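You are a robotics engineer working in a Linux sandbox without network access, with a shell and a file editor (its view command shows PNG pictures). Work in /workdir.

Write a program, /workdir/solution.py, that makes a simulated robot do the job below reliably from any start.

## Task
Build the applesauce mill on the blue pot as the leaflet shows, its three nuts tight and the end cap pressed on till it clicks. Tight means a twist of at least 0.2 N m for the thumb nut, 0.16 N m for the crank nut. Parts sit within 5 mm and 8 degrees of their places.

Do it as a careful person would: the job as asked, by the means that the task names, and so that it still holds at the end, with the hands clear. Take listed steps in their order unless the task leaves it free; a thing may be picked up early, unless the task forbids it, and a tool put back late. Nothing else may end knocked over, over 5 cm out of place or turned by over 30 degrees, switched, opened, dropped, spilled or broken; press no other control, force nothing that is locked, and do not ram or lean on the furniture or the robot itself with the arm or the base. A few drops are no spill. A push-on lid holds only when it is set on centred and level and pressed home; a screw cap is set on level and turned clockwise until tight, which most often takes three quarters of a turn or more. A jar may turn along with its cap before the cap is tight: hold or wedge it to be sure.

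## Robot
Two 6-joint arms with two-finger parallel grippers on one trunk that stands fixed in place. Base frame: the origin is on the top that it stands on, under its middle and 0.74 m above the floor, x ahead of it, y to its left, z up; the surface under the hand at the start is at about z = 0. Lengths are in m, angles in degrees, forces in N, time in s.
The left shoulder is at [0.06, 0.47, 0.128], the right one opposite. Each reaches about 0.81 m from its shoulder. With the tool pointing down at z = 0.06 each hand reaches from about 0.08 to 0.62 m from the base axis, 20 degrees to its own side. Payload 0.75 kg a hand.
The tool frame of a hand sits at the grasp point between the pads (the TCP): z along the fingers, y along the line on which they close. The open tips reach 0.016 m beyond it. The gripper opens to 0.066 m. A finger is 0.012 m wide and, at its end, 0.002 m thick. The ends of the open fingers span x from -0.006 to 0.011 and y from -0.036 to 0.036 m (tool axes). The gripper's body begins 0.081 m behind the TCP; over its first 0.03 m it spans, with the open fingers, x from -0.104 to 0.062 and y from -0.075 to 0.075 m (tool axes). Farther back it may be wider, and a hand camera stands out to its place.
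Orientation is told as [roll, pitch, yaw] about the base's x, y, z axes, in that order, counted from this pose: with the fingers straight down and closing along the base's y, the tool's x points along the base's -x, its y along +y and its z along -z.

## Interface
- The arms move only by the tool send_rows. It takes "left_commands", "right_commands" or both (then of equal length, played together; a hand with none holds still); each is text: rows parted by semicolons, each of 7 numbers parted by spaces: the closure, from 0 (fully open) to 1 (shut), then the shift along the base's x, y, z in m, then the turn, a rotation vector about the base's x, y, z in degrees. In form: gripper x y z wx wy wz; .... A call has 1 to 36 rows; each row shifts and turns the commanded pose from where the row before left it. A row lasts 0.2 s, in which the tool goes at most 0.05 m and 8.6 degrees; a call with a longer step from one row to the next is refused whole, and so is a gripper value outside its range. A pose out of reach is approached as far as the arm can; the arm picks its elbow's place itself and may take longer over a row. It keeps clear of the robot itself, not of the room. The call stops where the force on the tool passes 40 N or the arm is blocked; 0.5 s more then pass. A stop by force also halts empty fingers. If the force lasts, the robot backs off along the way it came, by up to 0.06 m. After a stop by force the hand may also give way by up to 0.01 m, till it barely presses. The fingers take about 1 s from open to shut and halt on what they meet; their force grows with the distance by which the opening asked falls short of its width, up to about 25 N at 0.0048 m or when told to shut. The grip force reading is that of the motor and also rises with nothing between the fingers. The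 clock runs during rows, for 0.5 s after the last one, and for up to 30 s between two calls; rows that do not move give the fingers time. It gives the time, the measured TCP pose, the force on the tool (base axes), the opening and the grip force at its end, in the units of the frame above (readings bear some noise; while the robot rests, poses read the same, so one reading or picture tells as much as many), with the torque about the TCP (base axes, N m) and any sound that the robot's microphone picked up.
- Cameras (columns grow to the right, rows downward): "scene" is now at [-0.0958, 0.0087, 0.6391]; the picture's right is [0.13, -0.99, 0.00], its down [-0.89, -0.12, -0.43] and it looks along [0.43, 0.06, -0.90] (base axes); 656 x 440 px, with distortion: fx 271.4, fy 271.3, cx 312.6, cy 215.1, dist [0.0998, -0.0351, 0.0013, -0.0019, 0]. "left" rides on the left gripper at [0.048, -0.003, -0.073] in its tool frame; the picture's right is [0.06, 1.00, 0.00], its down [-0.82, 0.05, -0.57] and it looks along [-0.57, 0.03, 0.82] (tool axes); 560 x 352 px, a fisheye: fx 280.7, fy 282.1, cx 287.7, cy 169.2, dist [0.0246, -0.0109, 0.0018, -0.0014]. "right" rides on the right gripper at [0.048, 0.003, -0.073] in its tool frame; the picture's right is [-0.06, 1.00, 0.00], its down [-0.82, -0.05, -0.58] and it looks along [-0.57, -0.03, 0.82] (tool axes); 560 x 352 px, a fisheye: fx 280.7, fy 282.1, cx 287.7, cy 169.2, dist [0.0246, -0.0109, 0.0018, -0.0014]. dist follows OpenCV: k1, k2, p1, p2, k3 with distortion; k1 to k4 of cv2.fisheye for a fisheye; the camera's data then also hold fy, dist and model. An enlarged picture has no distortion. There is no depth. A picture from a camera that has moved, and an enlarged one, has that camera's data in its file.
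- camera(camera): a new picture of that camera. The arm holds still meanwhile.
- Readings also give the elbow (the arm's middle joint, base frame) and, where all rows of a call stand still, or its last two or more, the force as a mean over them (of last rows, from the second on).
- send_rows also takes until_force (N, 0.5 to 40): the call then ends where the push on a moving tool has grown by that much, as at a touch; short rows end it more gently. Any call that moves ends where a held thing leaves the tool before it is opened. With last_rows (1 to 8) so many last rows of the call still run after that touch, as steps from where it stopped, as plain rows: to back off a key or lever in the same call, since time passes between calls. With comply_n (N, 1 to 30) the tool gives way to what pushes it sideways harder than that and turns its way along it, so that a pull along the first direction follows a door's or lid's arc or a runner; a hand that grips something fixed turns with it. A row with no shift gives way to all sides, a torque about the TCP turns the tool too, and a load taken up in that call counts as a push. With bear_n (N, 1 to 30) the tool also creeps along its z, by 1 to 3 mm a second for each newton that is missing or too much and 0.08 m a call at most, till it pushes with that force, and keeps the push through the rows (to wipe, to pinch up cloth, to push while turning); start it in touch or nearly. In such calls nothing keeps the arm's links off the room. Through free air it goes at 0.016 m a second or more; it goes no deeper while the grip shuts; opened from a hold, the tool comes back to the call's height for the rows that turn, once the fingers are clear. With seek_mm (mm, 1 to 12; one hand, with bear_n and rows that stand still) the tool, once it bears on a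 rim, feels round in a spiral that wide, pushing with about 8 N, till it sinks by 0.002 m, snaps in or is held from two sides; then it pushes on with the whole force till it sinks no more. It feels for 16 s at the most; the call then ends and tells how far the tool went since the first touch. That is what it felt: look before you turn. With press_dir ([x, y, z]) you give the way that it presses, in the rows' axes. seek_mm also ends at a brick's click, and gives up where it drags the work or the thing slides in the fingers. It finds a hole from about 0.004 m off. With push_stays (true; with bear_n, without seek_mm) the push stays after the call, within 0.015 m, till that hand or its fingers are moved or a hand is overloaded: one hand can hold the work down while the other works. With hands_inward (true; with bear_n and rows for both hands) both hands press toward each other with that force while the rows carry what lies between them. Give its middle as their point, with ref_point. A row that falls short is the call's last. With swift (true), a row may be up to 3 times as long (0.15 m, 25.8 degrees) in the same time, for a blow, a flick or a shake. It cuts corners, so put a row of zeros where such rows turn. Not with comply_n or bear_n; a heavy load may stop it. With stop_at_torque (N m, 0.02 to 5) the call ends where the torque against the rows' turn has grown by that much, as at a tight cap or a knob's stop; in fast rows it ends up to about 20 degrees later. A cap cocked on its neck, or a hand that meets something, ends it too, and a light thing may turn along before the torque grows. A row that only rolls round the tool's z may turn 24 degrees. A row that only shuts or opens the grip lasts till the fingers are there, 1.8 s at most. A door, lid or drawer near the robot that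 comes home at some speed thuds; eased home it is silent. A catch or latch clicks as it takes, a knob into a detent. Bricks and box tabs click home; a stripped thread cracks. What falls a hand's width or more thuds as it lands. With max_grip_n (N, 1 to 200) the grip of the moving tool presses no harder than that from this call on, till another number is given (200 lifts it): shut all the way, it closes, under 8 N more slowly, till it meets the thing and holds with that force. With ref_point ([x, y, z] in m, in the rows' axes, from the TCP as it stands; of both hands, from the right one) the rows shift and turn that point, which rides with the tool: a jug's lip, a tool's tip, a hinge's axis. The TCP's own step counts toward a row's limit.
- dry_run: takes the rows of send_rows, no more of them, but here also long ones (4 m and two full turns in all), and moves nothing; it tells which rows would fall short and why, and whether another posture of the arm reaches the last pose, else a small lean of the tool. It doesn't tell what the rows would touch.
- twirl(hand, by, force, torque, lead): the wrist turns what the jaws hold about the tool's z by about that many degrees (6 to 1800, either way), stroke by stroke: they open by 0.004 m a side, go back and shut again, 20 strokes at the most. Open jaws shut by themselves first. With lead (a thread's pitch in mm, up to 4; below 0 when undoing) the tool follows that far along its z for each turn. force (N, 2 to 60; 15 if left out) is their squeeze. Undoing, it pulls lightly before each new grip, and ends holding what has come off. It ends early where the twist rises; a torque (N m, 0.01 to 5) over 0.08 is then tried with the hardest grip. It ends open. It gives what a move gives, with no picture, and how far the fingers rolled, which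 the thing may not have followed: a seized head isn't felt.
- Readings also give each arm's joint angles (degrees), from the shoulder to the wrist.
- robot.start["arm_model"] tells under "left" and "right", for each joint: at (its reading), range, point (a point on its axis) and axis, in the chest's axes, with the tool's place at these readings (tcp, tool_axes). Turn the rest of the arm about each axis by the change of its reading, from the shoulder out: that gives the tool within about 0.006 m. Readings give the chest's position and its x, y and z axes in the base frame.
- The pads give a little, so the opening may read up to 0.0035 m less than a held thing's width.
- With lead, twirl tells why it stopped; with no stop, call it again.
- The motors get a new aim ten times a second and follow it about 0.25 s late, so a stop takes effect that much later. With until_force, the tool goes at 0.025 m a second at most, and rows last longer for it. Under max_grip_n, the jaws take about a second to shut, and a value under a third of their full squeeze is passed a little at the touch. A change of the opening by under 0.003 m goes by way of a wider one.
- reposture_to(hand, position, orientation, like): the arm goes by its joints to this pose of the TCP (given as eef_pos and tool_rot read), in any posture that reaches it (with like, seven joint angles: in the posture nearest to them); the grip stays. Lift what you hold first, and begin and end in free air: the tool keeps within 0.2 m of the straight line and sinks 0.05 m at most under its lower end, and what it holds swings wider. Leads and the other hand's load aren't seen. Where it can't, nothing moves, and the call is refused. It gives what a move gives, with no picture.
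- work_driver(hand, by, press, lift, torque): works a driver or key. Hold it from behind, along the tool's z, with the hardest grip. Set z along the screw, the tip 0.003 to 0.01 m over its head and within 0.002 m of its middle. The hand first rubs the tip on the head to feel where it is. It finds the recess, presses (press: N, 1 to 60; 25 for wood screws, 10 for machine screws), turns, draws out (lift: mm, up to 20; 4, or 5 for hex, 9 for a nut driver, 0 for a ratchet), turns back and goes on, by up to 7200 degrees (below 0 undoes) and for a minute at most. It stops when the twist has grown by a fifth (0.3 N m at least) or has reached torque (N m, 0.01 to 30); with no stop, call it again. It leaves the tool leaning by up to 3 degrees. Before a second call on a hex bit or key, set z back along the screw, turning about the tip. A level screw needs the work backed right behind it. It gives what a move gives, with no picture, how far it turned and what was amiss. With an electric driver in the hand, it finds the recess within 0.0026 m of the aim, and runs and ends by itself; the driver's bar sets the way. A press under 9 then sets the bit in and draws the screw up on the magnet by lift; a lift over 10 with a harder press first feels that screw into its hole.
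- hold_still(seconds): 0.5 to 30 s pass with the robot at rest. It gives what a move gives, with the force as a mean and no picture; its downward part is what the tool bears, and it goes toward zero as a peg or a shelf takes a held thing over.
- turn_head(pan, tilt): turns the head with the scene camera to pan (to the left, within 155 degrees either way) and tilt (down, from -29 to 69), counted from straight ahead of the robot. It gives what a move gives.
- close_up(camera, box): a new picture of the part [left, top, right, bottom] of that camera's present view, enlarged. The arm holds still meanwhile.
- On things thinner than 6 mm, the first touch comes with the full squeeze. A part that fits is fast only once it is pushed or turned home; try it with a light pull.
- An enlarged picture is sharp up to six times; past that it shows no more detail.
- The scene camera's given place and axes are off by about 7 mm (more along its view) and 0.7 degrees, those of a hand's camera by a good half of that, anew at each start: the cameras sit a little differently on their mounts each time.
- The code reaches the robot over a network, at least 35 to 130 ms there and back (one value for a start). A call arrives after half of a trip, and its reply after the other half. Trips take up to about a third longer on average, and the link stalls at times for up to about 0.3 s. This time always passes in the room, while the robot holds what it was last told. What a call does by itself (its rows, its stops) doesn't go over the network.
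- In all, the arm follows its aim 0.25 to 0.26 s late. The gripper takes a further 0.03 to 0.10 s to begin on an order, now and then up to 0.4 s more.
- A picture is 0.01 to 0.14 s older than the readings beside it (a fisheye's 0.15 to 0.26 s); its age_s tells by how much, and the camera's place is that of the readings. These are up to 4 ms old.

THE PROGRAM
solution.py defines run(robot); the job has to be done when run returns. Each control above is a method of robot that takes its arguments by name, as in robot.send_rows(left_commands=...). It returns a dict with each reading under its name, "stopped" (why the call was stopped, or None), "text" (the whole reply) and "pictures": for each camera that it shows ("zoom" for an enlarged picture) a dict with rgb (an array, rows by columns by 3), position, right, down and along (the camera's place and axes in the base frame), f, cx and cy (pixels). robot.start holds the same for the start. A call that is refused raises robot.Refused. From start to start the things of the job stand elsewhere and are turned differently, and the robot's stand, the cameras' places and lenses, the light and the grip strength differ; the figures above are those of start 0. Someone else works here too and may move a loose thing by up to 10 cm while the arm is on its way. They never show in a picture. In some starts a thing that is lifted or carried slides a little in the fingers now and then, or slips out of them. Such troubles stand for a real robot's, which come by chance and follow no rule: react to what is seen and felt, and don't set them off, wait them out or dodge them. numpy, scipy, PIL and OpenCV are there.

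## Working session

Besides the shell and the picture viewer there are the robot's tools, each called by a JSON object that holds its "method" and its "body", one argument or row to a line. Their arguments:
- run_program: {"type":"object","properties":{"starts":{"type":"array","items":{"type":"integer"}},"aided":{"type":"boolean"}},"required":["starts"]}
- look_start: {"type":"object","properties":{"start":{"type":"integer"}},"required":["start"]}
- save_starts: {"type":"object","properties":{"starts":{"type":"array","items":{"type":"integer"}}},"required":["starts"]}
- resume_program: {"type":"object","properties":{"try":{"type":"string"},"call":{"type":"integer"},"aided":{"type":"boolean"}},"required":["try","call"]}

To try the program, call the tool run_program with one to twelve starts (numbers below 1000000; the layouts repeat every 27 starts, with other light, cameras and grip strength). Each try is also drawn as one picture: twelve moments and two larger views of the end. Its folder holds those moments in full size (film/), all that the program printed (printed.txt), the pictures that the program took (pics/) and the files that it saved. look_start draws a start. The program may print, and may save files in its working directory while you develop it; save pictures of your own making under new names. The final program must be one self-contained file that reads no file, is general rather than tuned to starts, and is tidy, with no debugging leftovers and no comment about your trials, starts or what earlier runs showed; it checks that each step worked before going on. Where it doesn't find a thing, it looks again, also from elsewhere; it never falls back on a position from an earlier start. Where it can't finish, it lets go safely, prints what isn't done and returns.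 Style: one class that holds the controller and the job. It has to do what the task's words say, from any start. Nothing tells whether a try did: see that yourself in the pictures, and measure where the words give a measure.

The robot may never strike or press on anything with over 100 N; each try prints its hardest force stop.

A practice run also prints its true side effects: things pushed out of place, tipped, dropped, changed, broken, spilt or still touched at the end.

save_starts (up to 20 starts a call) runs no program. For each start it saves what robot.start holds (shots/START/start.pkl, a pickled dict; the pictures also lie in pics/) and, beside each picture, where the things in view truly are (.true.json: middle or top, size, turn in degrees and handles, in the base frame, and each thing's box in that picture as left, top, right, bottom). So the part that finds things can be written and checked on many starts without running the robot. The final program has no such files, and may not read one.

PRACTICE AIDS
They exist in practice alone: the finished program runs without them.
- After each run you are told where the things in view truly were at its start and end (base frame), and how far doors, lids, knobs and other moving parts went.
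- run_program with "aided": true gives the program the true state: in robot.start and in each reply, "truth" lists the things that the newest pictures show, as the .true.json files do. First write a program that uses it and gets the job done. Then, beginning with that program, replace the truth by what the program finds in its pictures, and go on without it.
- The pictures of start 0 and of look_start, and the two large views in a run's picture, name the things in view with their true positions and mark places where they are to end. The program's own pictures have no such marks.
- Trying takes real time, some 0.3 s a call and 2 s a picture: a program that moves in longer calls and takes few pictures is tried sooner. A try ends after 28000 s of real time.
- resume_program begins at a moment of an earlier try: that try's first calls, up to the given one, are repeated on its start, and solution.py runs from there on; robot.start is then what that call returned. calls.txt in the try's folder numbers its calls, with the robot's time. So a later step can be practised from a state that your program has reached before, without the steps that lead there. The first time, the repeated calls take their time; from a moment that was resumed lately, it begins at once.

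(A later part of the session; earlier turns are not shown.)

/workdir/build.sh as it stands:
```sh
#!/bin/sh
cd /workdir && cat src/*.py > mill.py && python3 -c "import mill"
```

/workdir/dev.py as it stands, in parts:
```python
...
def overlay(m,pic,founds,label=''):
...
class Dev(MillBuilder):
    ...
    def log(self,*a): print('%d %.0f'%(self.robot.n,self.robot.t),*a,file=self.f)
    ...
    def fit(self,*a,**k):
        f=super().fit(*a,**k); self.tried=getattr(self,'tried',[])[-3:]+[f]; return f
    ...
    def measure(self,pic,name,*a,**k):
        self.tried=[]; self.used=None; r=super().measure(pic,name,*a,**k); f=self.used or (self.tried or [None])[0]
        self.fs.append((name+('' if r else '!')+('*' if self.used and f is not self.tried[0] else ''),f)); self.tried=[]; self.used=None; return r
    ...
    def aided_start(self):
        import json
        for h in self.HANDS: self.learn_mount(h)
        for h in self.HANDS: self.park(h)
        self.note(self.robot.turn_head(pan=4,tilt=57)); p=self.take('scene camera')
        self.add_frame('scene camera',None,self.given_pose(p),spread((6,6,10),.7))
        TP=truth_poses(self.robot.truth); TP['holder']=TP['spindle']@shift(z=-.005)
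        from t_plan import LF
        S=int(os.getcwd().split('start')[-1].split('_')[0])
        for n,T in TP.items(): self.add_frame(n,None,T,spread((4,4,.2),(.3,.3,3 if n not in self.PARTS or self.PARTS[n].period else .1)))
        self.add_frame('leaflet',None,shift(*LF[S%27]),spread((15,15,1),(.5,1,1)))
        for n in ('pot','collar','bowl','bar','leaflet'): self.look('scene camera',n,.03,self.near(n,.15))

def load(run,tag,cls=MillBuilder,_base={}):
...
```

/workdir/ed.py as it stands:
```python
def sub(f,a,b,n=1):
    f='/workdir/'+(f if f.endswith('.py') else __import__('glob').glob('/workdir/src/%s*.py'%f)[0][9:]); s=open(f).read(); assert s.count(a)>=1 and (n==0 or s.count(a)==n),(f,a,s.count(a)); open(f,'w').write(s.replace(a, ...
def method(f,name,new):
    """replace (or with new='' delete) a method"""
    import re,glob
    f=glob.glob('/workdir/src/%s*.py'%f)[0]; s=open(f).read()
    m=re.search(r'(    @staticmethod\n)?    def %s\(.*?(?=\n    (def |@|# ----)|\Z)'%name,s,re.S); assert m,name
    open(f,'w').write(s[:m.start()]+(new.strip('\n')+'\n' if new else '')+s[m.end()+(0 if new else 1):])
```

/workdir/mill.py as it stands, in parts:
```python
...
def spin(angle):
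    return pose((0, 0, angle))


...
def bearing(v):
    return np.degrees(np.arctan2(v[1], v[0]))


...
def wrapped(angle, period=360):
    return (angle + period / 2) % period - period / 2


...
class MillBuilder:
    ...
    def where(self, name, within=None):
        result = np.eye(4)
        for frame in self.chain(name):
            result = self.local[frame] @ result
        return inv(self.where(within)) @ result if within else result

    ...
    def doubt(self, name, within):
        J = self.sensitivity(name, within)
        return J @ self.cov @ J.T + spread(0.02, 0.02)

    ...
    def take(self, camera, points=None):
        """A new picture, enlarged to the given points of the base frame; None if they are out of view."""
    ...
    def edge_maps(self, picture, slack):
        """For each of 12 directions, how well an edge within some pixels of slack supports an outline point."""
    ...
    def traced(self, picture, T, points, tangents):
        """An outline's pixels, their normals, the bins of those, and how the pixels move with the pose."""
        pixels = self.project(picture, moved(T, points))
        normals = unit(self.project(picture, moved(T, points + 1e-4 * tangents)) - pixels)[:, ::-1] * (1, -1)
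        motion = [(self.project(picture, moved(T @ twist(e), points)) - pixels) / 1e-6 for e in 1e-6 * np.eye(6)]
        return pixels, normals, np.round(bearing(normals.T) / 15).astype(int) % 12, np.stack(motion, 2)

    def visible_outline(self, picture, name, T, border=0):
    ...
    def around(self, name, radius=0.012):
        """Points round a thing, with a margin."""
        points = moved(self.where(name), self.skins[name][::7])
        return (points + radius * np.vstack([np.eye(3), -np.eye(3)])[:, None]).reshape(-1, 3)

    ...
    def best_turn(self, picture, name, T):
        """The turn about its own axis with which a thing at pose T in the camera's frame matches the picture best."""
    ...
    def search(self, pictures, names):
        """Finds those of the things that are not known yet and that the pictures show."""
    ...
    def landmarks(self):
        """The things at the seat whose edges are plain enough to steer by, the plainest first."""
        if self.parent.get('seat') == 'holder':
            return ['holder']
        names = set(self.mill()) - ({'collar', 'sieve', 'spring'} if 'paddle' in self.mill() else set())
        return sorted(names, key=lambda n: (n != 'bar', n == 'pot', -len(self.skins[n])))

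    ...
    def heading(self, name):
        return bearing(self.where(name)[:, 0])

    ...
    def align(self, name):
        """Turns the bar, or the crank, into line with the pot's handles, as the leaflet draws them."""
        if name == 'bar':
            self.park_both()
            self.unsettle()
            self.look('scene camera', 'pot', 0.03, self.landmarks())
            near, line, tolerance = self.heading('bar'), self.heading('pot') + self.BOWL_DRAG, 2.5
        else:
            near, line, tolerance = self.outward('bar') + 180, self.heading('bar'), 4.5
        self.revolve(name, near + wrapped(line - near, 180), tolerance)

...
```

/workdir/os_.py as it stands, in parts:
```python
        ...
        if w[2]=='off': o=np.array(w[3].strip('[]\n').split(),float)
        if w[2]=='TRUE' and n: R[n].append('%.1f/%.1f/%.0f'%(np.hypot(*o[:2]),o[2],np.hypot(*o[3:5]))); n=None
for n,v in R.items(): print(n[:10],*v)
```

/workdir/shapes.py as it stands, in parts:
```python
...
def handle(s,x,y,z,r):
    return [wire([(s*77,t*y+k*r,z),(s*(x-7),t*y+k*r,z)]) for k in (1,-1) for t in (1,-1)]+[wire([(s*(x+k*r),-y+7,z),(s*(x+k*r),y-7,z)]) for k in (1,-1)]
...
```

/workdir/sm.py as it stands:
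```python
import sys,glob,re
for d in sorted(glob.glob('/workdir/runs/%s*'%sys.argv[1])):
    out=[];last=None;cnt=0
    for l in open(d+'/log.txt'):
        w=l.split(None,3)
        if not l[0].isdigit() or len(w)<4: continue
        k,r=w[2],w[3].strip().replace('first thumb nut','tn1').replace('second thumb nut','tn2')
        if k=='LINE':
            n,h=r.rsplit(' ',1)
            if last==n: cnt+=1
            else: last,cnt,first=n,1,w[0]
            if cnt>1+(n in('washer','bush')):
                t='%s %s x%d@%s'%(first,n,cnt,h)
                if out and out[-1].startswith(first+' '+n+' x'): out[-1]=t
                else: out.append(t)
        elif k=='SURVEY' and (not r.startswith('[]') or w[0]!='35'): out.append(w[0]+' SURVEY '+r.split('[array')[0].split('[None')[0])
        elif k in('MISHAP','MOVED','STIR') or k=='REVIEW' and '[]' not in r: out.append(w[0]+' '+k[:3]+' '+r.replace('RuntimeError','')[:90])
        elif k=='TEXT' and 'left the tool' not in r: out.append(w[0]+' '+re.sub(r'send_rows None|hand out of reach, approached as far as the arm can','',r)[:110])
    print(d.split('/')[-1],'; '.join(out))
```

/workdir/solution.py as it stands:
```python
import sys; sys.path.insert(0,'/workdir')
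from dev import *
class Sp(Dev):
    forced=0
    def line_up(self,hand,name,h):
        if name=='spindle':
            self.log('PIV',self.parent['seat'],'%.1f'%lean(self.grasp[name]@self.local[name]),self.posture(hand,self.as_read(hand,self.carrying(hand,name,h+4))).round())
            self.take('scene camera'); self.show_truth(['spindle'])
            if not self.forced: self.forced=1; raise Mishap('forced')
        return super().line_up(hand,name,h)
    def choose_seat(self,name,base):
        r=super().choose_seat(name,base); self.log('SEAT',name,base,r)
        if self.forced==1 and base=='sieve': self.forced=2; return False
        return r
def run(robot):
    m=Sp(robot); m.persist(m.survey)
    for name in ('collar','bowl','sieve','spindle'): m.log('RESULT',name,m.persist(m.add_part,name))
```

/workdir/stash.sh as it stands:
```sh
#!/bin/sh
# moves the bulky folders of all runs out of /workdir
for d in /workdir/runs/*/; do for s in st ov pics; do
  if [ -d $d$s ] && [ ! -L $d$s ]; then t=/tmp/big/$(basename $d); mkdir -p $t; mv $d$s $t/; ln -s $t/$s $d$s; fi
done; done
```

```bash
cd /workdir; cp mill.py solution.py; ./stash.sh; python3 sm.py 049; for s in 372 374 377 381 383 384 385 386 389 395; do echo == $s; grep -E " (PIV|SEAT|PICK spindle)" runs/049_start$s/log.txt | cut -d' ' -f3- | tr -s ' ' | tr '\n' ';'; echo; done
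```

```text
049_start372 35 SURVEY ['pot 8mm 8deg'] ; 142 MIS ('forced'); 165 spindle x10@16
049_start374 144 MIS ('forced'); 164 spindle x2@16
049_start377 147 MIS ('forced'); 167 spindle x2@16
049_start381 36 SURVEY [] ; 148 MIS ('forced'); 168 spindle x2@16
049_start383 145 MIS ('forced'); 165 spindle x3@16
049_start384 165 MIS ('forced'); 187 spindle x2@16
049_start385 143 MIS ('forced'); 163 spindle x2@16
049_start386 36 SURVEY [] ; 147 MIS ('forced'); 168 spindle x2@16
049_start389 155 MIS ('forced'); 175 spindle x2@16
049_start395 49 SURVEY [] ; 158 MIS ('forced'); 178 spindle x3@16
== 372
PICK spindle right tilt 40;PIV sieve 2.7 [ 64. 59. 16. -19. 76. -147.];SEAT spindle sieve True;SEAT spindle holder True;PIV holder 2.8 [ 8. 47. 53. 37. 92. 73.];PIV holder 2.1 [ 7. 46. 56. 41. 89. 71.];PIV holder 2.4 [ 7. 46. 57. 41. 89. 70.];PIV holder 4.3 [ 6. 47. 57. 43. 90. 68.];PIV holder 6.1 [ 6. 47. 58. 45. 89. 66.];PIV holder 6.1 [ 6. 46. 58. 45. 89. 66.];PIV holder 7.3 [ 5. 47. 58. 46. 90. 66.];PIV holder 10.1 [ 4. 46. 62. 49. 87. 64.];PIV holder 11.9 [ 3. 47. 61. 51. 89. 63.];PICK spindle right tilt 40;PIV sieve 0.8 [ 62. 50. 38. -15. 58. -153.];
== 374
PICK spindle right tilt 45;PIV sieve 0.4 [68. 42. 53. -2. 38. -0.];SEAT spindle sieve True;SEAT spindle holder True;PIV holder 0.3 [ 33. 35. 81. -52. 39. 76.];PICK spindle right tilt 45;PIV sieve 0.3 [ 70. 43. 52. -13. 41. 16.];
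== 377
PICK spindle right tilt 30;PIV sieve 0.4 [61. 49. 35. -6. 68. 6.];SEAT spindle sieve True;SEAT spindle holder True;PIV holder 0.3 [ 24. 1. 119. 3. 32. -11.];PICK spindle right tilt 30;PIV sieve 0.6 [61. 50. 34. -6. 69. 6.];
== 381
PICK spindle right tilt 30;PIV sieve 0.3 [71. 41. 49. -6. 62. 12.];SEAT spindle sieve True;SEAT spindle holder True;PIV holder 0.1 [ 19. 7. 114. 9. 31. -15.];PICK spindle right tilt 30;PIV sieve 0.5 [71. 41. 50. -6. 61. 11.];
== 383
PICK spindle right tilt 30;PIV sieve 0.9 [69. 42. 49. -9. 61. 9.];SEAT spindle sieve True;SEAT spindle holder True;PIV holder 0.7 [ 21. 18. 100. -9. 33. 8.];PIV holder 0.7 [ 21. 18. 101. -9. 32. 8.];PICK spindle right tilt 30;PIV sieve 0.9 [69. 42. 48. -8. 61. 8.];
== 384
PICK spindle right tilt 60;PIV sieve 0.6 [ 59. 62. 23. 14. 35. -19.];SEAT spindle sieve True;SEAT spindle holder True;PIV holder 0.6 [ 50. 45. 71. -61. 83. 114.];PICK spindle right tilt 60;PIV sieve 0.4 [ 59. 62. 24. 13. 35. -18.];
== 385
PICK spindle right tilt 30;PIV sieve 0.7 [68. 43. 45. -2. 62. 4.];SEAT spindle sieve True;SEAT spindle holder True;PIV holder 1.0 [ 22. 11. 108. -2. 31. 5.];PICK spindle right tilt 30;PIV sieve 0.3 [67. 43. 45. -1. 61. 4.];
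== 386
PICK spindle right tilt 15;PIV sieve 0.7 [70. 49. 31. -3. 85. -5.];SEAT spindle sieve True;SEAT spindle holder True;PIV holder 0.4 [ 24. 15. 100. -2. 50. -6.];PICK spindle right tilt 15;PIV sieve 0.4 [70. 48. 32. -2. 84. -4.];
== 389
PICK spindle right tilt 45;PIV sieve 1.1 [ 62. 48. 44. 7. 45. -13.];SEAT spindle sieve True;SEAT spindle holder True;PIV holder 1.6 [ 37. 30. 88. -54. 46. 88.];PICK spindle right tilt 45;PIV sieve 0.2 [ 62. 47. 45. 8. 42. -15.];
== 395
PICK spindle right tilt 30;PIV sieve 1.1 [63. 39. 52. 2. 60. 1.];SEAT spindle sieve True;SEAT spindle holder True;PIV holder 0.1 [ 19. 11. 109. -6. 31. 15.];PIV holder 1.2 [ 19. 10. 110. -6. 29. 15.];PICK spindle right tilt 30;PIV sieve 1.3 [63. 39. 51. 2. 61. 1.];
```

```bash
cd /workdir && for s in 372 374 377 381 383 384 385 386 389 395; do grep -E " TRUE (pot|collar)" runs/049_start$s/log.txt | head -2 | cut -d' ' -f4- | tr -s ' '; done
```

```text
pot [0.403, 0.091, 0.04] yaw -178.0 tilt 0 [0.0, 0.08] | est [403.8 91. 0.2] yaw -173.4 tilt 0.3
collar [0.403, 0.09, 0.083] yaw -22.0 tilt 0 [0.074, 0.092] | est [402.5 90.1 73.7] yaw 66.5 tilt 0.3
pot [0.316, 0.134, 0.04] yaw -88.0 tilt 0 [0.0, 0.08] | est [318.8 138.6 0.1] yaw 92.1 tilt 0.3
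collar [0.316, 0.133, 0.083] yaw -49.0 tilt 0 [0.074, 0.092] | est [317.7 136.9 73.6] yaw 46.9 tilt 0.3
pot [0.38, 0.069, 0.04] yaw 20.0 tilt 0 [0.0, 0.08] | est [383.2 74. 0.3] yaw 21.3 tilt 0.3
collar [0.38, 0.07, 0.083] yaw -9.0 tilt 0 [0.074, 0.092] | est [382.6 74.9 73.8] yaw 81.3 tilt 0.3
pot [0.273, 0.091, 0.04] yaw -4.0 tilt 0 [0.0, 0.08] | est [281. 89.4 0.2] yaw 177.8 tilt 0.3
collar [0.272, 0.092, 0.083] yaw -63.0 tilt 0 [0.074, 0.092] | est [280.1 90.8 73.7] yaw 42.6 tilt 0.3
pot [0.3, 0.083, 0.04] yaw -81.0 tilt 0 [0.0, 0.08] | est [297.8 84.9 0.1] yaw 100.3 tilt 0.6
collar [0.3, 0.084, 0.083] yaw -22.0 tilt 0 [0.074, 0.092] | est [297.7 85.1 73.6] yaw 70.1 tilt 0.6
pot [0.424, 0.185, 0.04] yaw 72.0 tilt 0 [0.0, 0.08] | est [424.3 187.3 0.1] yaw -113.9 tilt 0.2
collar [0.422, 0.186, 0.083] yaw -40.0 tilt 0 [0.074, 0.092] | est [422.4 187.5 73.6] yaw 51.1 tilt 0.2
pot [0.305, 0.091, 0.04] yaw -86.0 tilt 0 [0.0, 0.08] | est [305.7 92.2 0.4] yaw 92.7 tilt 0.3
collar [0.304, 0.091, 0.083] yaw -149.0 tilt 0 [0.074, 0.092] | est [304.2 92.1 73.8] yaw -42.6 tilt 0.3
pot [0.269, 0.067, 0.04] yaw -96.0 tilt 0 [0.0, 0.08] | est [266.2 68.8 0.3] yaw 83.3 tilt 0.4
collar [0.269, 0.067, 0.083] yaw -70.0 tilt 0 [0.074, 0.092] | est [265.6 68.3 73.8] yaw 23.3 tilt 0.4
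pot [0.364, 0.126, 0.04] yaw -89.0 tilt 0 [0.0, 0.08] | est [364.8 124.2 0.1] yaw 85.1 tilt 0.4
collar [0.364, 0.127, 0.083] yaw -21.0 tilt 0 [0.074, 0.092] | est [363.6 124.7 73.6] yaw 69.8 tilt 0.4
pot [0.321, 0.068, 0.04] yaw -94.0 tilt 0 [0.0, 0.08] | est [328.1 63.5 0.3] yaw 86.4 tilt 0.3
collar [0.32, 0.068, 0.083] yaw -122.0 tilt 0 [0.074, 0.092] | est [326.7 63.3 73.8] yaw -33.6 tilt 0.3
```

```bash
cd /workdir && sed -n 80,128p src/50_search.py; sed -n 120,325p src/20_vision.py
```

```text
    def best_turn(self, picture, name, T):
        """The turn about its own axis with which a thing at pose T in the camera's frame matches the picture best."""
        def score(turn):
            pixels, _, bins, _ = self.traced(picture, T @ turn, *self.visible_outline(picture, name, T @ turn))
            x, y = np.round(pixels).astype(int).T
            return (self.edge_maps(picture, 2)[bins, y, x] - 0.2).sum(dtype=float)

        return max((spin(a) for a in range(0, 180, 3)), key=score)

    def claim(self, camera, name, guess):
        """Looks closely at a guess. If the thing is there, it is known from now on."""
        def attempt(T):
            turn = {'leaflet': 1.5, 'other leaflet': 1.5}.get(name, 7 if len(self.stances(name)) > 1 else 0)
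            self.local[name] = T
            leeway = self.level(name, (4, 4, 0.2), (0.3, 0.3, turn)) + spread(1, 3) * self.toppled(name)
            self.add_frame(name, None, T, leeway)
            return self.fit(picture, name, self.where(name, camera), self.doubt(name, camera))

        def merit(T):
            fit = attempt(T)
            return fit['quality'] - 0.05 * self.toppled(name) if fit else 0

        self.add_frame(name, None, guess, spread(0, 0))
        picture = self.take(camera, self.around(name, 0.025))
        found = picture and attempt(guess)
        if found and name in ('pot', 'bowl', 'paddle'):
            found = attempt(guess @ self.best_turn(picture, name, found['pose']))
        elif found and name in ('crank', 'spindle'):
            about_turn = pose((0, 0, 180), (0.06, 0, 0)) if name == 'crank' else pose((180, 0, 0), (0, 0, 0.109))
            slides = [shift(*guess[:2, 0 if name == 'crank' else 2] * d) for d in (0, -0.012, 0.012)]
            found = attempt(max([slide @ T for T in (guess, guess @ about_turn) for slide in slides], key=merit))
        elif found and name in self.origin and name in self.TOPPLED:
            found = attempt(max([self.middle(name) @ stance for stance in self.stances(name)], key=merit))
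        least = min(0.5, 0.6 - self.vagueness(name)) + self.staleness(name, guess)
        if not (found and found['quality'] - self.miscolour(picture, name, found['pose']) > least
                and self.vacant(name, self.where(camera) @ found['pose'])):
            self.forget(name)
            return False
        self.loosen(name, self.level(name, (30, 30, 0), 0) + spread(3, 1) * ('leaflet' in name))
        self.learn(name, camera, found['information'], found['pull'])
        if name == 'spindle':
            # It may lean on something, so its distance from the camera stays in doubt.
            ray = np.r_[0.02 * unit(self.where(camera, name)[:3, 3]), 0, 0, 0]
            self.loosen(name, np.outer(ray, ray) + self.level(name, 2, 5))
        elif name == 'holder' and 'spindle' not in self.local:
            self.expect_spindle()
        return True

            pixels = self.project(lens, moved(inv(self.where(camera)), points))
            low, high = np.clip(pixels.min(0), 0, size), np.clip(pixels.max(0), 0, size)
            if (high - low).min() < 2:
                return None
            half = np.maximum((high - low) / 2, 32)
            middle = np.clip((low + high) / 2, half, size - half)
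            frame = [int(round(v)) for v in (*(middle - half), *(middle + half))]
            picture = self.robot.close_up(camera=word, box=frame)['pictures']['zoom']
        if word in self.HANDS:
            self.track(word, self.given_pose(picture) @ inv(self.given_mount[word]))
        return dict(picture, camera=camera, smooth=cv2.GaussianBlur(picture['rgb'].astype(np.float32), (0, 0), 0.8))

    @staticmethod
    def edge_field(smooth):
        """The strength of thinned edges, from 0 to 1, and the cosine and sine of twice their normal's angle."""
        level = cv2.blur(smooth, (5, 5)) + 25
        gx, gy = (cv2.Sobel(smooth, -1, i, 1 - i, scale=1 / 8) / level for i in (1, 0))
        cos, sin = (cv2.GaussianBlur(g.mean(2), (0, 0), 0.7) for g in (gx * gx - gy * gy, 2 * gx * gy))
        power = np.hypot(cos, sin) + 1e-12
        strength = power / (power + 0.015 ** 2) * (power / cv2.dilate(power, np.ones((3, 3)))) ** 2
        return strength, cos / power, sin / power

    def edge_maps(self, picture, slack):
        """For each of 12 directions, how well an edge within some pixels of slack supports an outline point."""
        if 'edges' not in picture:
            picture['edges'] = self.edge_field(picture['smooth'])
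        if slack not in picture:
            strength, cos, sin = picture['edges']
            disc = cv2.getStructuringElement(cv2.MORPH_ELLIPSE, (2 * slack + 1,) * 2)
            maps = np.empty((12, *strength.shape), np.float32)
            for edges, a in zip(maps, np.radians(np.arange(0, 360, 30, np.float32))):
                edges[:] = strength * cv2.pow(np.clip(cos * np.cos(a) + sin * np.sin(a), 0, 1), 3)
                edges[:] = cv2.GaussianBlur(cv2.dilate(edges, disc), (0, 0), 0.6 * slack + 0.6)
            maps -= 0.5 * maps.mean(0)
            picture[slack] = maps.astype(np.float16)
        return picture[slack]

    def nearest_edges(self, picture, pixels, normals, reach):
        """For each outline point, the distance along its normal to the likeliest edge, and that edge's strength."""
        at, along = np.arange(-reach - 1, reach + 1.1, 0.5), normals[:, ::-1] * (1, -1)
        lines = [((pixels + o * along)[:, None] + at[:, None] * normals[:, None]).astype(np.float32)
                 for o in (-2, 0, 2)]
        colours = [cv2.remap(picture['smooth'], line, None, cv2.INTER_CUBIC, borderMode=cv2.BORDER_REPLICATE)
                   for line in lines]
        colour = np.mean(colours, 0)
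        slope = colour[:, 2:] - colour[:, :-2]
        steep = norm(slope, axis=2)
        before, here, after = steep[:, :-2], steep[:, 1:-1], steep[:, 2:]
        askew = norm(np.diff(colours, axis=0), axis=3).mean(0)[:, 2:-2] / (here + 1e-6)
        contrast = norm(slope / (colour[:, 1:-1] + 25), axis=2)[:, 1:-1]
        peak = (here >= before) & (here > after) & (contrast > 0.01)
        offset = (at[2:-2] + 0.25 * (before - after) / np.minimum(before - 2 * here + after, -1e-9)) * peak
        strength = contrast ** 2 / (contrast ** 2 + 0.035 ** 2) * peak / (1 + askew ** 4)
        best = np.arange(len(pixels)), (strength * contrast ** 0.3 * np.exp(-2 * (at[2:-2] / reach) ** 2)).argmax(1)
        return offset[best], strength[best] * self.inside(picture, pixels)

    def traced(self, picture, T, points, tangents):
        """An outline's pixels, their normals, the bins of those, and how the pixels move with the pose."""
        pixels = self.project(picture, moved(T, points))
        normals = unit(self.project(picture, moved(T, points + 1e-4 * tangents)) - pixels)[:, ::-1] * (1, -1)
        motion = [(self.project(picture, moved(T @ twist(e), points)) - pixels) / 1e-6 for e in 1e-6 * np.eye(6)]
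        return pixels, normals, np.round(bearing(normals.T) / 15).astype(int) % 12, np.stack(motion, 2)

    def visible_outline(self, picture, name, T, border=0):
        camera, eye = picture['camera'], inv(T)[:3, 3]
        points, tangents, lifted = self.outline(self.shape(name), eye, 4 * norm(eye) / picture['f'])
        pixels = self.project(picture, moved(T, points))
        keep = ((pixels > 3 - border) & (pixels < np.array(picture['rgb'].shape[1::-1]) - 4 + border)).all(1)
        if name not in self.HANDS:
            keep[keep] = ~self.hidden(self.shape(name), lifted[keep], eye)
        keep[keep] = self.in_sight(moved(self.where(camera) @ T, lifted[keep]), camera, but=[name])
        return points[keep], tangents[keep]

    def coarse_fit(self, picture, outline, T, covariance):
        """Slides the outline over the picture, then lets a shrinking cloud of poses find the best one."""
        points, tangents = (column[::len(column) // 300 + 1] for column in outline)
        pixels, normals, bins, motion = self.traced(picture, T, points, tangents)
        height, width = picture['rgb'].shape[:2]
        slide, prior = motion.mean(0), inv(covariance)
        range_2d = slide @ covariance @ slide.T + 2 * np.eye(2)
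        gain = covariance @ slide.T @ inv(range_2d)
        across = np.einsum('ij,ijk->ik', normals, motion)
        warp = np.sqrt(abs(np.einsum('ij,jk,ik->i', across, covariance - gain @ slide @ covariance, across).mean()))
        reach, slack = int(min(3.5 * np.sqrt(range_2d.max()), 220)), 1 if warp < 3 else 3
        maps, side = self.edge_maps(picture, slack), 2 * reach + 1
        score = np.zeros((side, side), np.float32)
        for (x, y), direction in zip(np.round(pixels).astype(int) - reach, bins):
            x0, y0, x1, y1 = max(x, 0), max(y, 0), min(x + side, width), min(y + side, height)
            if x0 < x1 and y0 < y1:
                score[y0 - y:y1 - y, x0 - x:x1 - x] += maps[direction, y0:y1, x0:x1]
        slides = np.stack(np.meshgrid(*[np.arange(side) - reach] * 2), 2).reshape(-1, 2)
        best = gain @ slides[np.argmax(score.ravel() / len(bins) - 0.004 * (slides @ inv(range_2d) * slides).sum(1))]
        cloud = inv(prior + slide.T @ slide / (1 + warp) ** 2)
        for slack in [slack] * 4 + [1] * 3 + [0] * 4:
            steps = self.random.standard_normal((300, 6)) @ np.linalg.cholesky(cloud + 1e-13 * np.eye(6)).T
            pixels, _, bins, _ = self.traced(picture, T @ twist(best), points, tangents)
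            x, y = np.round(pixels[:, :, None] + motion @ steps.T).astype(int).transpose(1, 2, 0)
            score = self.edge_maps(picture, slack)[bins, y.clip(0, height - 1), x.clip(0, width - 1)].mean(1, float)
            elite = steps[np.argsort(0.002 * ((best + steps) @ prior * (best + steps)).sum(1) - score)[:30]]
            best, cloud = best + elite.mean(0), 0.3 * cloud + 0.7 * elite.T @ elite / 30
        return best

    def fit(self, picture, name, T, covariance):
        """Fits a model that is expected at pose T in the camera's frame; None if too little of it is in view."""
        outline = self.visible_outline(picture, name, T, border=20)
        if len(outline[0]) < 16:
            return None
        step = self.coarse_fit(picture, outline, T, covariance)
        outline = self.visible_outline(picture, name, T @ twist(step))
        if len(outline[0]) < 16:
            return None
        variance = 0.3 ** 2 + (0.12 * MM * picture['f'] / norm(moved(T, outline[0]), axis=1)) ** 2
        for reach in (3, 3, 2, 2, 2):
            pixels, normals, _, motion = self.traced(picture, T @ twist(step), *outline)
            offset, strength = self.nearest_edges(picture, pixels, normals, reach)
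            across = np.einsum('ij,ijk->ik', normals, motion)
            weight = strength / (1 + (2 * offset / reach) ** 2) ** 2 * min(1, 30 / len(offset)) / variance
            information = across.T @ (weight[:, None] * across)
            pull = across.T @ (weight * offset) + information @ step
            step = np.linalg.solve(information + inv(covariance), pull)
        support = strength * (abs(offset) < 1.3)
        return dict(pose=T @ twist(step), information=information, pull=pull, quality=support.mean(), pixels=pixels,
                    support=support, surprise=np.sqrt(step @ inv(covariance) @ step))

    def measure(self, picture, name, roomy=False, least=0.42):
        """Fits a known thing and, if it is there, learns from that. Tells whether it is; None if it is hidden."""
        def merit(fit):
            share = fit['support'].sum() / max(len(fit['support']), len(found['support']))
            return share - 0.02 * max(0, fit['surprise'] ** 2 - 4) * bool(self.parent[name])

        camera = picture['camera']
        expected, doubt = self.where(name, camera), self.doubt(name, camera)
        found = self.fit(picture, name, expected, doubt)
        if found is None:
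            return None
        if roomy and (found['quality'] < 0.85 or found['surprise'] > 4):
            leeway = self.leeway(name)
            tries = [self.fit(picture, name, expected, doubt + leeway) for _ in range(2)]
            shifted = max(filter(None, tries), key=merit, default=None)
            handicap = np.interp(found['surprise'], (3.5, 4, 5.5, 6), (0.1, 0, -0.04, -1))
            if shifted and shifted['quality'] > 0.5 and merit(shifted) > found['quality'] + handicap:
                self.loosen(name, leeway * max(1, shifted['surprise'] / 2) ** (0 if self.parent[name] else 4))
                found = shifted
        plain = found['quality'] > 0.8 and len(found['support']) > 100
        least -= self.vagueness(name) or 0.02 * self.setbacks * (roomy and name in self.mill())
        there = bool(found['quality'] > least and found['surprise'] < (10 if plain else 6))
        if there and (roomy or found['surprise'] < np.interp(found['quality'], (0.55, 0.8, 0.81), (2.5, 6, 10))):
            self.learn(name, camera, found['information'], found['pull'])
        return there

    def vagueness(self, name):
        """How much worse the spring fits than a solid thing, the more so when its coils are seen from the side."""
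        return 0.1 * (1 + self.toppled(name)) * (name == 'spring')

    def leeway(self, name):
        """How far a thing may have moved unnoticed, in the fingers or where it stands."""
        if self.parent[name] in self.HANDS:
            pivot = adjoint(inv(self.local[name]) @ shift(*self.PAD))
            return pivot @ spread((4, 0.3, 4), (2, 8, 2)) @ pivot.T
        turn = 8 if name not in self.PARTS or self.PARTS[name].period or self.toppled(name) else 0
        return spread((2, 2, 3), (2, 2, turn)) if self.parent[name] else self.level(name, (6, 6, 0), (0, 0, turn))

    def toppled(self, name):
        return lean(self.where(name)) > 30

    def middle(self, name):
        """The place on the table under a thing's middle."""
        return shift(*moved(self.where(name), self.skins[name].mean(0))[:2])

    def level(self, name, mm, degrees):
        """The covariance of a thing's pose from standard deviations in the base's axes."""
        axes = adjoint(inv(self.where(name)) @ self.middle(name))
        return axes @ spread(mm, degrees) @ axes.T

    def around(self, name, radius=0.012):
        """Points round a thing, with a margin."""
        points = moved(self.where(name), self.skins[name][::7])
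        return (points + radius * np.vstack([np.eye(3), -np.eye(3)])[:, None]).reshape(-1, 3)

    def refind(self, picture, name, frame, changes, leeway, poor=0.54):
        """If a thing fits poorly, tries these changes of a frame that carries it, and keeps a clearly better one."""
        camera, before, covariance = picture['camera'], self.local[frame], self.cov.copy()

        def evidence(change, level=0.5 if name == 'spindle' else 0.55):
            self.local[frame] = before @ change
            found = self.fit(picture, name, self.where(name, camera), self.doubt(name, camera))
            return (found['support'] - level).sum() if found and len(found['support']) > 55 else 0

        if evidence(np.eye(4), poor) < 0:
            strict = evidence(np.eye(4))
            self.loosen(frame, leeway)
            loose, scores = evidence(np.eye(4)), [evidence(change) for change in changes]
            for change, score, rival in ((changes[np.argmax(scores)], max(scores), loose), (np.eye(4), loose, strict)):
                if score > max(rival, 0) * 1.3 + 10:
                    self.local[frame] = before @ change
                    return
        self.local[frame], self.cov = before, covariance

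    def regain(self, camera, name):
        """Looks for a part that has slid or swung a long way in the fingers. Tells whether it is still there."""
        picture, pads = self.take(camera, self.around(name, 0.02)), inv(self.local[name]) @ shift(*self.PAD)
        slips = [shift(z=-drop * MM) @ pads @ pose((0, swing, 0)) @ inv(pads)
                 for drop, swing in itertools.product(range(0, 36, 7), range(-60, 61, 15))]
        self.refind(picture, name, name, slips, self.leeway(name) + spread(0, (0, 0, 15 * (name == 'spindle'))))
        return self.measure(picture, name, roomy=True)
```

```bash
cd /workdir && for d in runs/047_start3*; do echo $d $(grep -B3 "SAVE revolve bar" $d/log.txt | grep "PIC" | head -1 | cut -c1-60) $(grep " TRUE pot" $d/log.txt | sed -n '1p;$p' | awk '{for(i=1;i<=NF;i++) if($i=="yaw") printf "%s ",$(i+1); printf "| "}'); done
```

```text
runs/047_start360 595 966 PIC 595 scene bar q0.86 s1.6 n318; bowl q0.88 s2.1 178.0 -2.1 | 178.0 -1.5 |
runs/047_start361 658 914 PIC 658 scene bar q0.89 s1.2 n318; bowl q0.81 s1.8 2.0 1.2 | 1.0 0.8 |
runs/047_start362 663 1108 PIC 663 scene bar q0.87 s1.6 n294; bowl q0.84 s2.2 -89.0 91.0 | -89.0 91.2 |
runs/047_start363 768 944 PIC 768 scene bar q0.85 s1.4 n330; bowl q0.87 s3.7 -87.0 92.9 | -87.0 92.1 |
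runs/047_start364 646 966 PIC 646 scene bar q0.88 s1.3 n330; bowl q0.84 s2.9 -90.0 90.1 | -91.0 89.1 |
runs/047_start365 734 989 PIC 734 scene bar q0.88 s2.2 n310; bowl q0.85 s2.2 -90.0 90.5 | -90.0 89.0 |
runs/047_start366 677 931 PIC 677 scene bar q0.81 s1.8 n324; bowl q0.78 s2.2 159.0 159.0 | 159.0 158.7 |
runs/047_start367 648 912 PIC 648 scene bar q0.89 s1.5 n322; bowl q0.90 s1.6 -12.0 168.6 | -12.0 168.2 |
runs/047_start368 655 963 PIC 655 scene bar q0.86 s2.0 n316; bowl q0.80 s1.9 -94.0 86.3 | -94.0 86.9 |
runs/047_start369
runs/047_start370 621 870 PIC 621 scene bar q0.89 s1.5 n299; bowl q0.81 s3.2 -91.0 -90.7 | -91.0 -92.8 |
runs/047_start371 640 934 PIC 640 scene bar q0.81 s0.9 n304; bowl q0.81 s1.5 92.0 92.2 | 92.0 92.2 |
```

```bash
cd /workdir && cat > py_.py <<'E'
from dev import *
import glob,re,sys
ims=[]
for d in sorted(glob.glob('runs/049_*')+glob.glob('runs/047_*')):
    run=d[5:]; L=open(d+'/log.txt').read().split('\n')
    tr=[l for l in L if ' TRUE pot' in l]
    if not tr: continue
    pics=[int(l.split()[3]) for l in L if ' PIC ' in l and ' scene ' in l and re.search(r'pot[!*]* q',l)]
    if run.startswith('047'):
        k=int([l for l in L if 'SAVE revolve bar' in l][0].split()[0]); pics=[p for p in pics if p<=k][-1:]
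        tr=[l for l in tr if int(l.split()[0])<=k]
    else:
        ks=[int(l.split()[0]) for l in L if 'RESULT' in l]; pics=[max(p for p in pics if p<=k) for k in ks[:2]]
    true=float(tr[-1].split('yaw ')[1].split()[0]); out=[]
    for p in pics:
        m=load(run,p); pic=m.pic; pic.pop('edges',None)
        for n in m.landmarks(): m.measure(pic,n)
        T=m.where('pot','scene camera'); e0=wrapped(m.heading('pot')-true,180); res=[]
        for slack in (0,1,2):
            def score(a):
                pixels,_,bins,_=m.traced(pic,T@spin(a),*m.visible_outline(pic,'pot',T@spin(a)))
                x,y=np.round(pixels).astype(int).T
                return (m.edge_maps(pic,slack)[bins,y,x]-0.2).sum(dtype=float)
            def score2(a):
                pts,tg=m.visible_outline(pic,'pot',T@spin(a)); k=norm(pts[:,:2],axis=1)>.079
                if not k.any(): return 0
                pixels,_,bins,_=m.traced(pic,T@spin(a),pts[k],tg[k])
                x,y=np.round(pixels).astype(int).T
                return (m.edge_maps(pic,slack)[bins,y,x]-0.2).sum(dtype=float)
            res.append('%.1f/%.1f'%(e0+max(range(-12,13),key=score),e0+max(range(-12,13),key=score2)))
        out.append('%d est %.1f -> %s'%(p,e0,' '.join(res)))
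        if abs(e0)>3: ims.append(cv2.resize(overlay(m,pic,[('pot',m.fit(pic,'pot',T,m.doubt('pot','scene camera')))],run),(656,440)))
    print(run,true,' | '.join(out),flush=True)
while len(ims)%2: ims.append(ims[0]*0)
cv2.imwrite('v/a.jpg',np.vstack([np.hstack(ims[i:i+2]) for i in range(0,len(ims),2)]))
E
timeout 560 python3 py_.py
```

```text
047_start360 178.0 595 est 0.6 -> 0.6/1.6 1.6/1.6 1.6/1.6
047_start361 1.0 658 est -0.2 -> -0.2/-0.2 0.8/0.8 0.8/0.8
047_start362 -89.0 663 est -0.4 -> -0.4/-0.4 -1.4/-1.4 -1.4/-1.4
047_start363 -87.0 768 est -1.9 -> -1.9/-1.9 -1.9/-1.9 -1.9/-1.9
047_start364 -91.0 646 est 0.4 -> 0.4/1.4 -0.6/0.4 -0.6/0.4
047_start365 -90.0 734 est 0.0 -> -2.0/0.0 -2.0/-2.0 -2.0/-1.0
047_start366 159.0 677 est -0.2 -> -0.2/-0.2 -0.2/-0.2 -0.2/-0.2
047_start367 -12.0 648 est 0.6 -> 0.6/0.6 0.6/0.6 0.6/0.6
047_start368 -94.0 655 est 0.7 -> -0.3/0.7 -0.3/-0.3 -0.3/-0.3
047_start370 -91.0 621 est -1.4 -> -1.4/-1.4 -1.4/-1.4 -1.4/-2.4
047_start371 92.0 640 est -0.9 -> -2.9/-2.9 -1.9/-1.9 -1.9/-1.9
049_start372 -178.0 66 est 4.9 -> 1.9/1.9 1.9/1.9 1.9/1.9 | 95 est 3.6 -> -1.4/-1.4 -1.4/-0.4 -0.4/-0.4
049_start374 -88.0 65 est 0.1 -> 0.1/0.1 0.1/0.1 -0.9/-0.9 | 97 est 0.9 -> -0.1/-0.1 -0.1/-0.1 -0.1/-0.1
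049_start377 20.0 62 est 1.3 -> 1.3/1.3 1.3/1.3 1.3/1.3 | 96 est 1.4 -> 1.4/1.4 1.4/1.4 1.4/1.4
049_start381 -4.0 67 est 1.1 -> 1.1/1.1 0.1/0.1 0.1/0.1 | 101 est 1.9 -> 0.9/1.9 0.9/0.9 0.9/0.9
049_start383 -81.0 66 est 1.3 -> -0.7/-0.7 -0.7/-0.7 -0.7/-0.7 | 97 est 0.2 -> -1.8/-1.8 -1.8/-1.8 -1.8/-1.8
049_start384 72.0 66 est -5.9 -> -1.9/-1.9 -1.9/-1.9 -1.9/-1.9 | 97 est -4.5 -> -0.5/-0.5 -0.5/-0.5 -0.5/-0.5
049_start385 -86.0 64 est -1.3 -> -0.3/-1.3 -1.3/-1.3 -1.3/-1.3 | 98 est -0.4 -> -1.4/-1.4 -1.4/-1.4 -1.4/-1.4
049_start386 -96.0 66 est -0.4 -> -1.4/-0.4 -0.4/-0.4 -0.4/-0.4 | 99 est -0.3 -> -1.3/-1.3 -1.3/-1.3 -1.3/-1.3
049_start389 -89.0 71 est -5.7 -> 0.3/0.3 0.3/0.3 0.3/-0.7 | 101 est -4.6 -> -0.6/0.4 -0.6/-0.6 -0.6/-0.6
049_start395 -94.0 82 est 0.3 -> -0.7/-0.7 -0.7/-0.7 -0.7/-0.7 | 112 est 0.8 -> -0.2/-0.2 -0.2/-0.2 -0.2/-0.2
```

View /workdir/v/a.jpg

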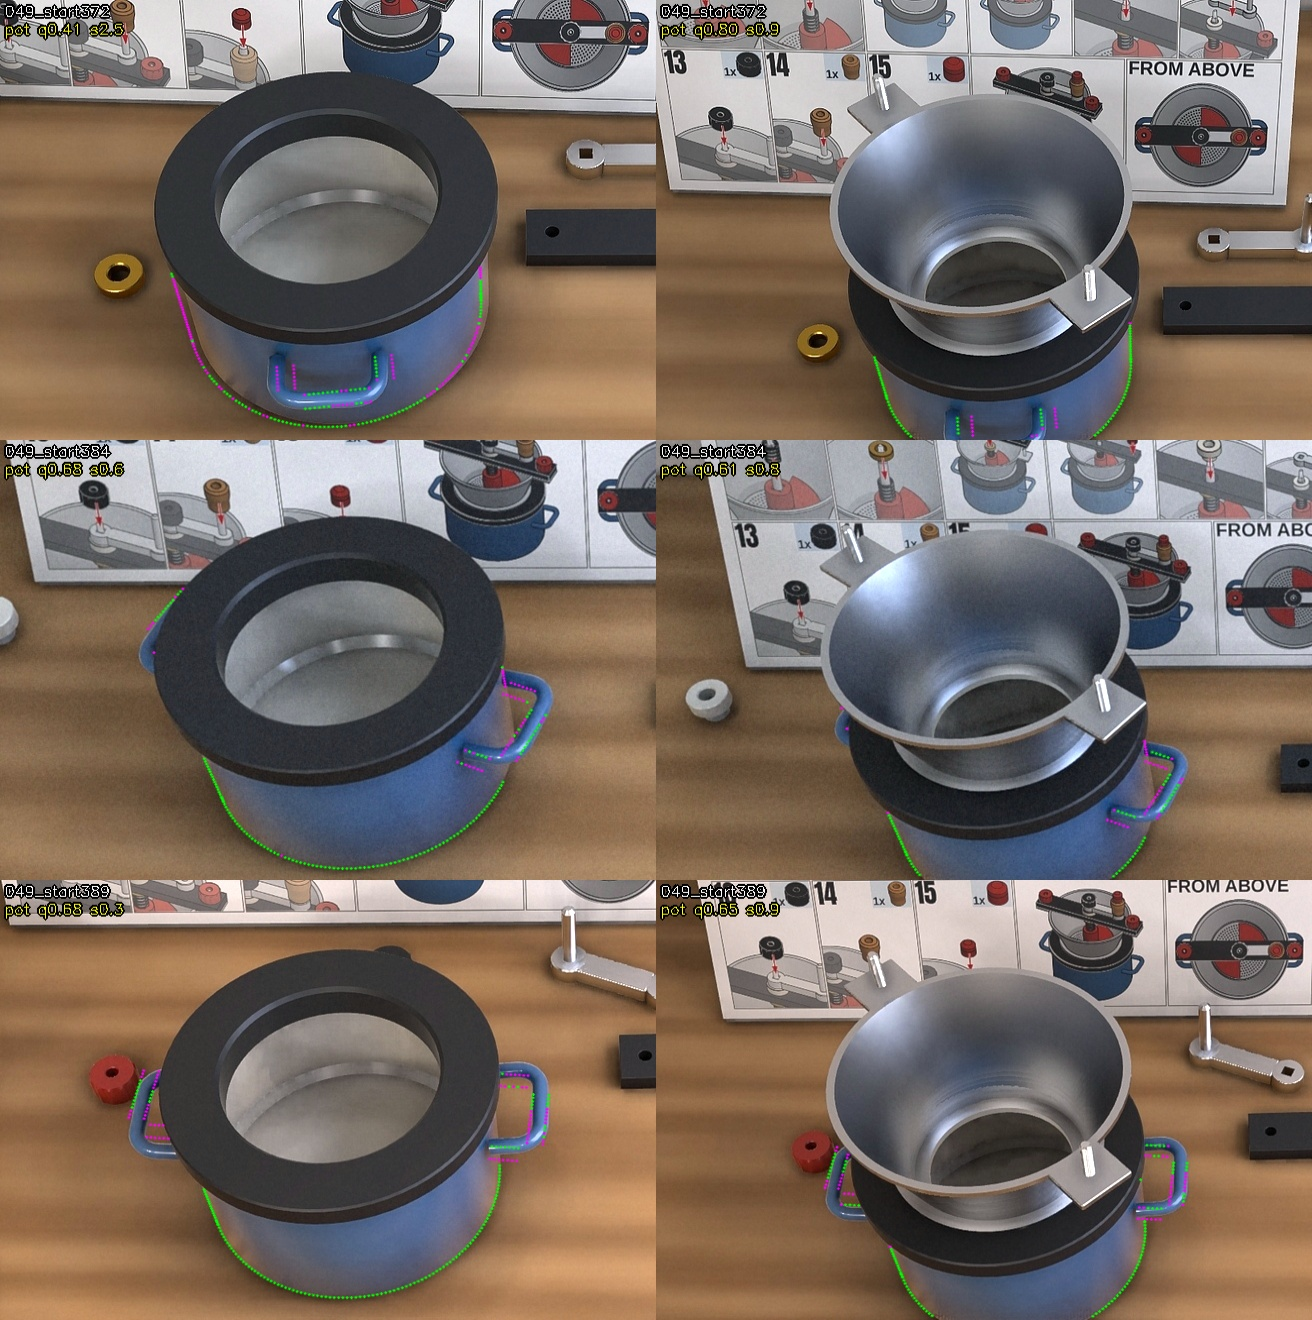

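```bash
cd /workdir && cat > e10.py <<'E'
from ed import *
sub('50','def best_turn(self, picture, name, T):','def best_turn(self, picture, name, T, angles=range(0, 180, 3)):')
sub('50','return max((spin(a) for a in range(0, 180, 3)), key=score)','return max((spin(a) for a in angles), key=score)')
sub('60','''            near, line, tolerance = self.heading('bar'), self.heading('pot') + self.BOWL_DRAG, 2.5
''','''            # The pot's outline also matches fairly well when it is off by the thickness of a handle.
            picture = self.take('scene camera', self.around('pot', 0.03))
            turn = bearing(self.best_turn(picture, 'pot', self.where('pot', 'scene camera'), (0, -5, 5))[:, 0])
            near, line, tolerance = self.heading('bar'), self.heading('pot') + turn + self.BOWL_DRAG, 2.5
''')
E
python3 e10.py && ./build.sh && sed -i "s/        for slack in (0,1,2):/        res.append('NEW %.1f'%(e0+bearing(m.best_turn(pic,'pot',T,(0,-5,5))[:,0])))\n        for slack in ():/" py_.py && timeout 560 python3 py_.py; diff mill_048.py mill.py; awk 'length>120' mill.py
```

```text
047_start360 178.0 595 est 0.6 -> NEW 0.6
047_start361 1.0 658 est -0.2 -> NEW -0.2
047_start362 -89.0 663 est -0.4 -> NEW -0.4
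047_start363 -87.0 768 est -1.9 -> NEW -1.9
047_start364 -91.0 646 est 0.4 -> NEW 0.4
047_start365 -90.0 734 est 0.0 -> NEW 0.0
047_start366 159.0 677 est -0.2 -> NEW -0.2
047_start367 -12.0 648 est 0.6 -> NEW 0.6
047_start368 -94.0 655 est 0.7 -> NEW 0.7
047_start370 -91.0 621 est -1.4 -> NEW -1.4
047_start371 92.0 640 est -0.9 -> NEW -0.9
049_start372 -178.0 66 est 4.9 -> NEW -0.1 | 95 est 3.6 -> NEW -1.4
049_start374 -88.0 65 est 0.1 -> NEW 0.1 | 97 est 0.9 -> NEW 0.9
049_start377 20.0 62 est 1.3 -> NEW 1.3 | 96 est 1.4 -> NEW 1.4
049_start381 -4.0 67 est 1.1 -> NEW 1.1 | 101 est 1.9 -> NEW 1.9
049_start383 -81.0 66 est 1.3 -> NEW 1.3 | 97 est 0.2 -> NEW 0.2
049_start384 72.0 66 est -5.9 -> NEW -0.9 | 97 est -4.5 -> NEW 0.5
049_start385 -86.0 64 est -1.3 -> NEW -1.3 | 98 est -0.4 -> NEW -0.4
049_start386 -96.0 66 est -0.4 -> NEW -0.4 | 99 est -0.3 -> NEW -0.3
049_start389 -89.0 71 est -5.7 -> NEW -0.7 | 101 est -4.6 -> NEW 0.4
049_start395 -94.0 82 est 0.3 -> NEW 0.3 | 112 est 0.8 -> NEW 0.8
948a949,951
>                     if name == 'spindle':
>                         # It swivels between the fingers, and only a bent elbow has the reach to make up for that.
>                         known[key] += (max(0, 45 - self.posture(hand, place @ grasp)[2]) / 4) ** 2
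1110c1113
<     def best_turn(self, picture, name, T):
---
>     def best_turn(self, picture, name, T, angles=range(0, 180, 3)):
1117c1120
<         return max((spin(a) for a in range(0, 180, 3)), key=score)
---
>         return max((spin(a) for a in angles), key=score)
1478c1481,1483
<         """The parts of the mill whose edges are plain enough to steer by, the plainest first."""
---
>         """The things at the seat whose edges are plain enough to steer by, the plainest first."""
>         if self.parent.get('seat') == 'holder':
>             return ['holder']
1497,1499c1502,1504
<         part, relief, load = self.PARTS[name], self.relief()[[2, 2, 2, 3, 4]], self.load(hand)
<         points = self.skins[part.base]
<         nearby = norm((points - np.multiply(part.seat, MM))[:, :2], axis=1) < 0.1
---
>         base, relief, load = self.parent['seat'], self.relief()[[2, 2, 2, 3, 4]], self.load(hand)
>         points = self.skins[base]
>         nearby = norm((points - self.local['seat'][:3, 3])[:, :2], axis=1) < 0.1
1501c1506
<         points = moved(self.where(part.base), self.random.choice(points, 150)) + self.random.normal(0, 0.002, (150, 3))
---
>         points = moved(self.where(base), self.random.choice(points, 150)) + self.random.normal(0, 0.002, (150, 3))
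1517c1522
<         for thing in (name, self.landmarks()[0], *({self.PARTS[name].base} - {'spindle', 'bowl'})):
---
>         for thing in (name, self.landmarks()[0], *({self.parent['seat']} - {'spindle', 'bowl'})):
1601a1607,1614
>     def choose_seat(self, name, base):
>         """Takes that seat on a base which suits the way a part is held. Tells whether the hand can work there."""
>         hand, relief, rise = self.parent[name], self.relief(), (self.PARTS[name].entry + 12) * MM
>         strains = [self.strain(hand, self.where(base) @ seat @ self.where(hand, name), self.gap(name), rise, relief)
>                    for seat in self.seats(name)]
>         self.add_frame('seat', base, self.seats(name)[np.argmin(strains)], spread(0, 0))
>         return min(strains) < np.inf
> 
1640a1654,1658
>         if name == 'spindle' and self.setbacks < 5 and self.choose_seat(name, 'holder'):
>             self.insert(hand, name, self.PARTS[name].entry, 0)
>             self.release(hand, name, 'holder')
>             self.park(hand)
>             return self.forget(name)
1716,1720c1734,1737
<             hand, relief = self.parent[name], self.relief()
<             seat = min(self.seats(name), key=lambda seat: self.strain(
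<                 hand, self.where(part.base) @ seat @ self.where(hand, name), self.gap(name), rise, relief))
<             self.add_frame('seat', part.base, seat, spread(0, 0))
<             return hand
---
>             if self.choose_seat(name, part.base):
>                 return self.parent[name]
>             self.put_back(self.parent[name], name)
>             self.locate(name)
1841c1858,1861
<             near, line, tolerance = self.heading('bar'), self.heading('pot') + self.BOWL_DRAG, 2.5
---
>             # The pot's outline also matches fairly well when it is off by the thickness of a handle.
>             picture = self.take('scene camera', self.around('pot', 0.03))
>             turn = bearing(self.best_turn(picture, 'pot', self.where('pot', 'scene camera'), (0, -5, 5))[:, 0])
>             near, line, tolerance = self.heading('bar'), self.heading('pot') + turn + self.BOWL_DRAG, 2.5
```

```bash
cd /workdir && cp mill.py solution.py && cp mill.py mill_050.py && cp -r src src_050; sync
```

```text
(no output)
```

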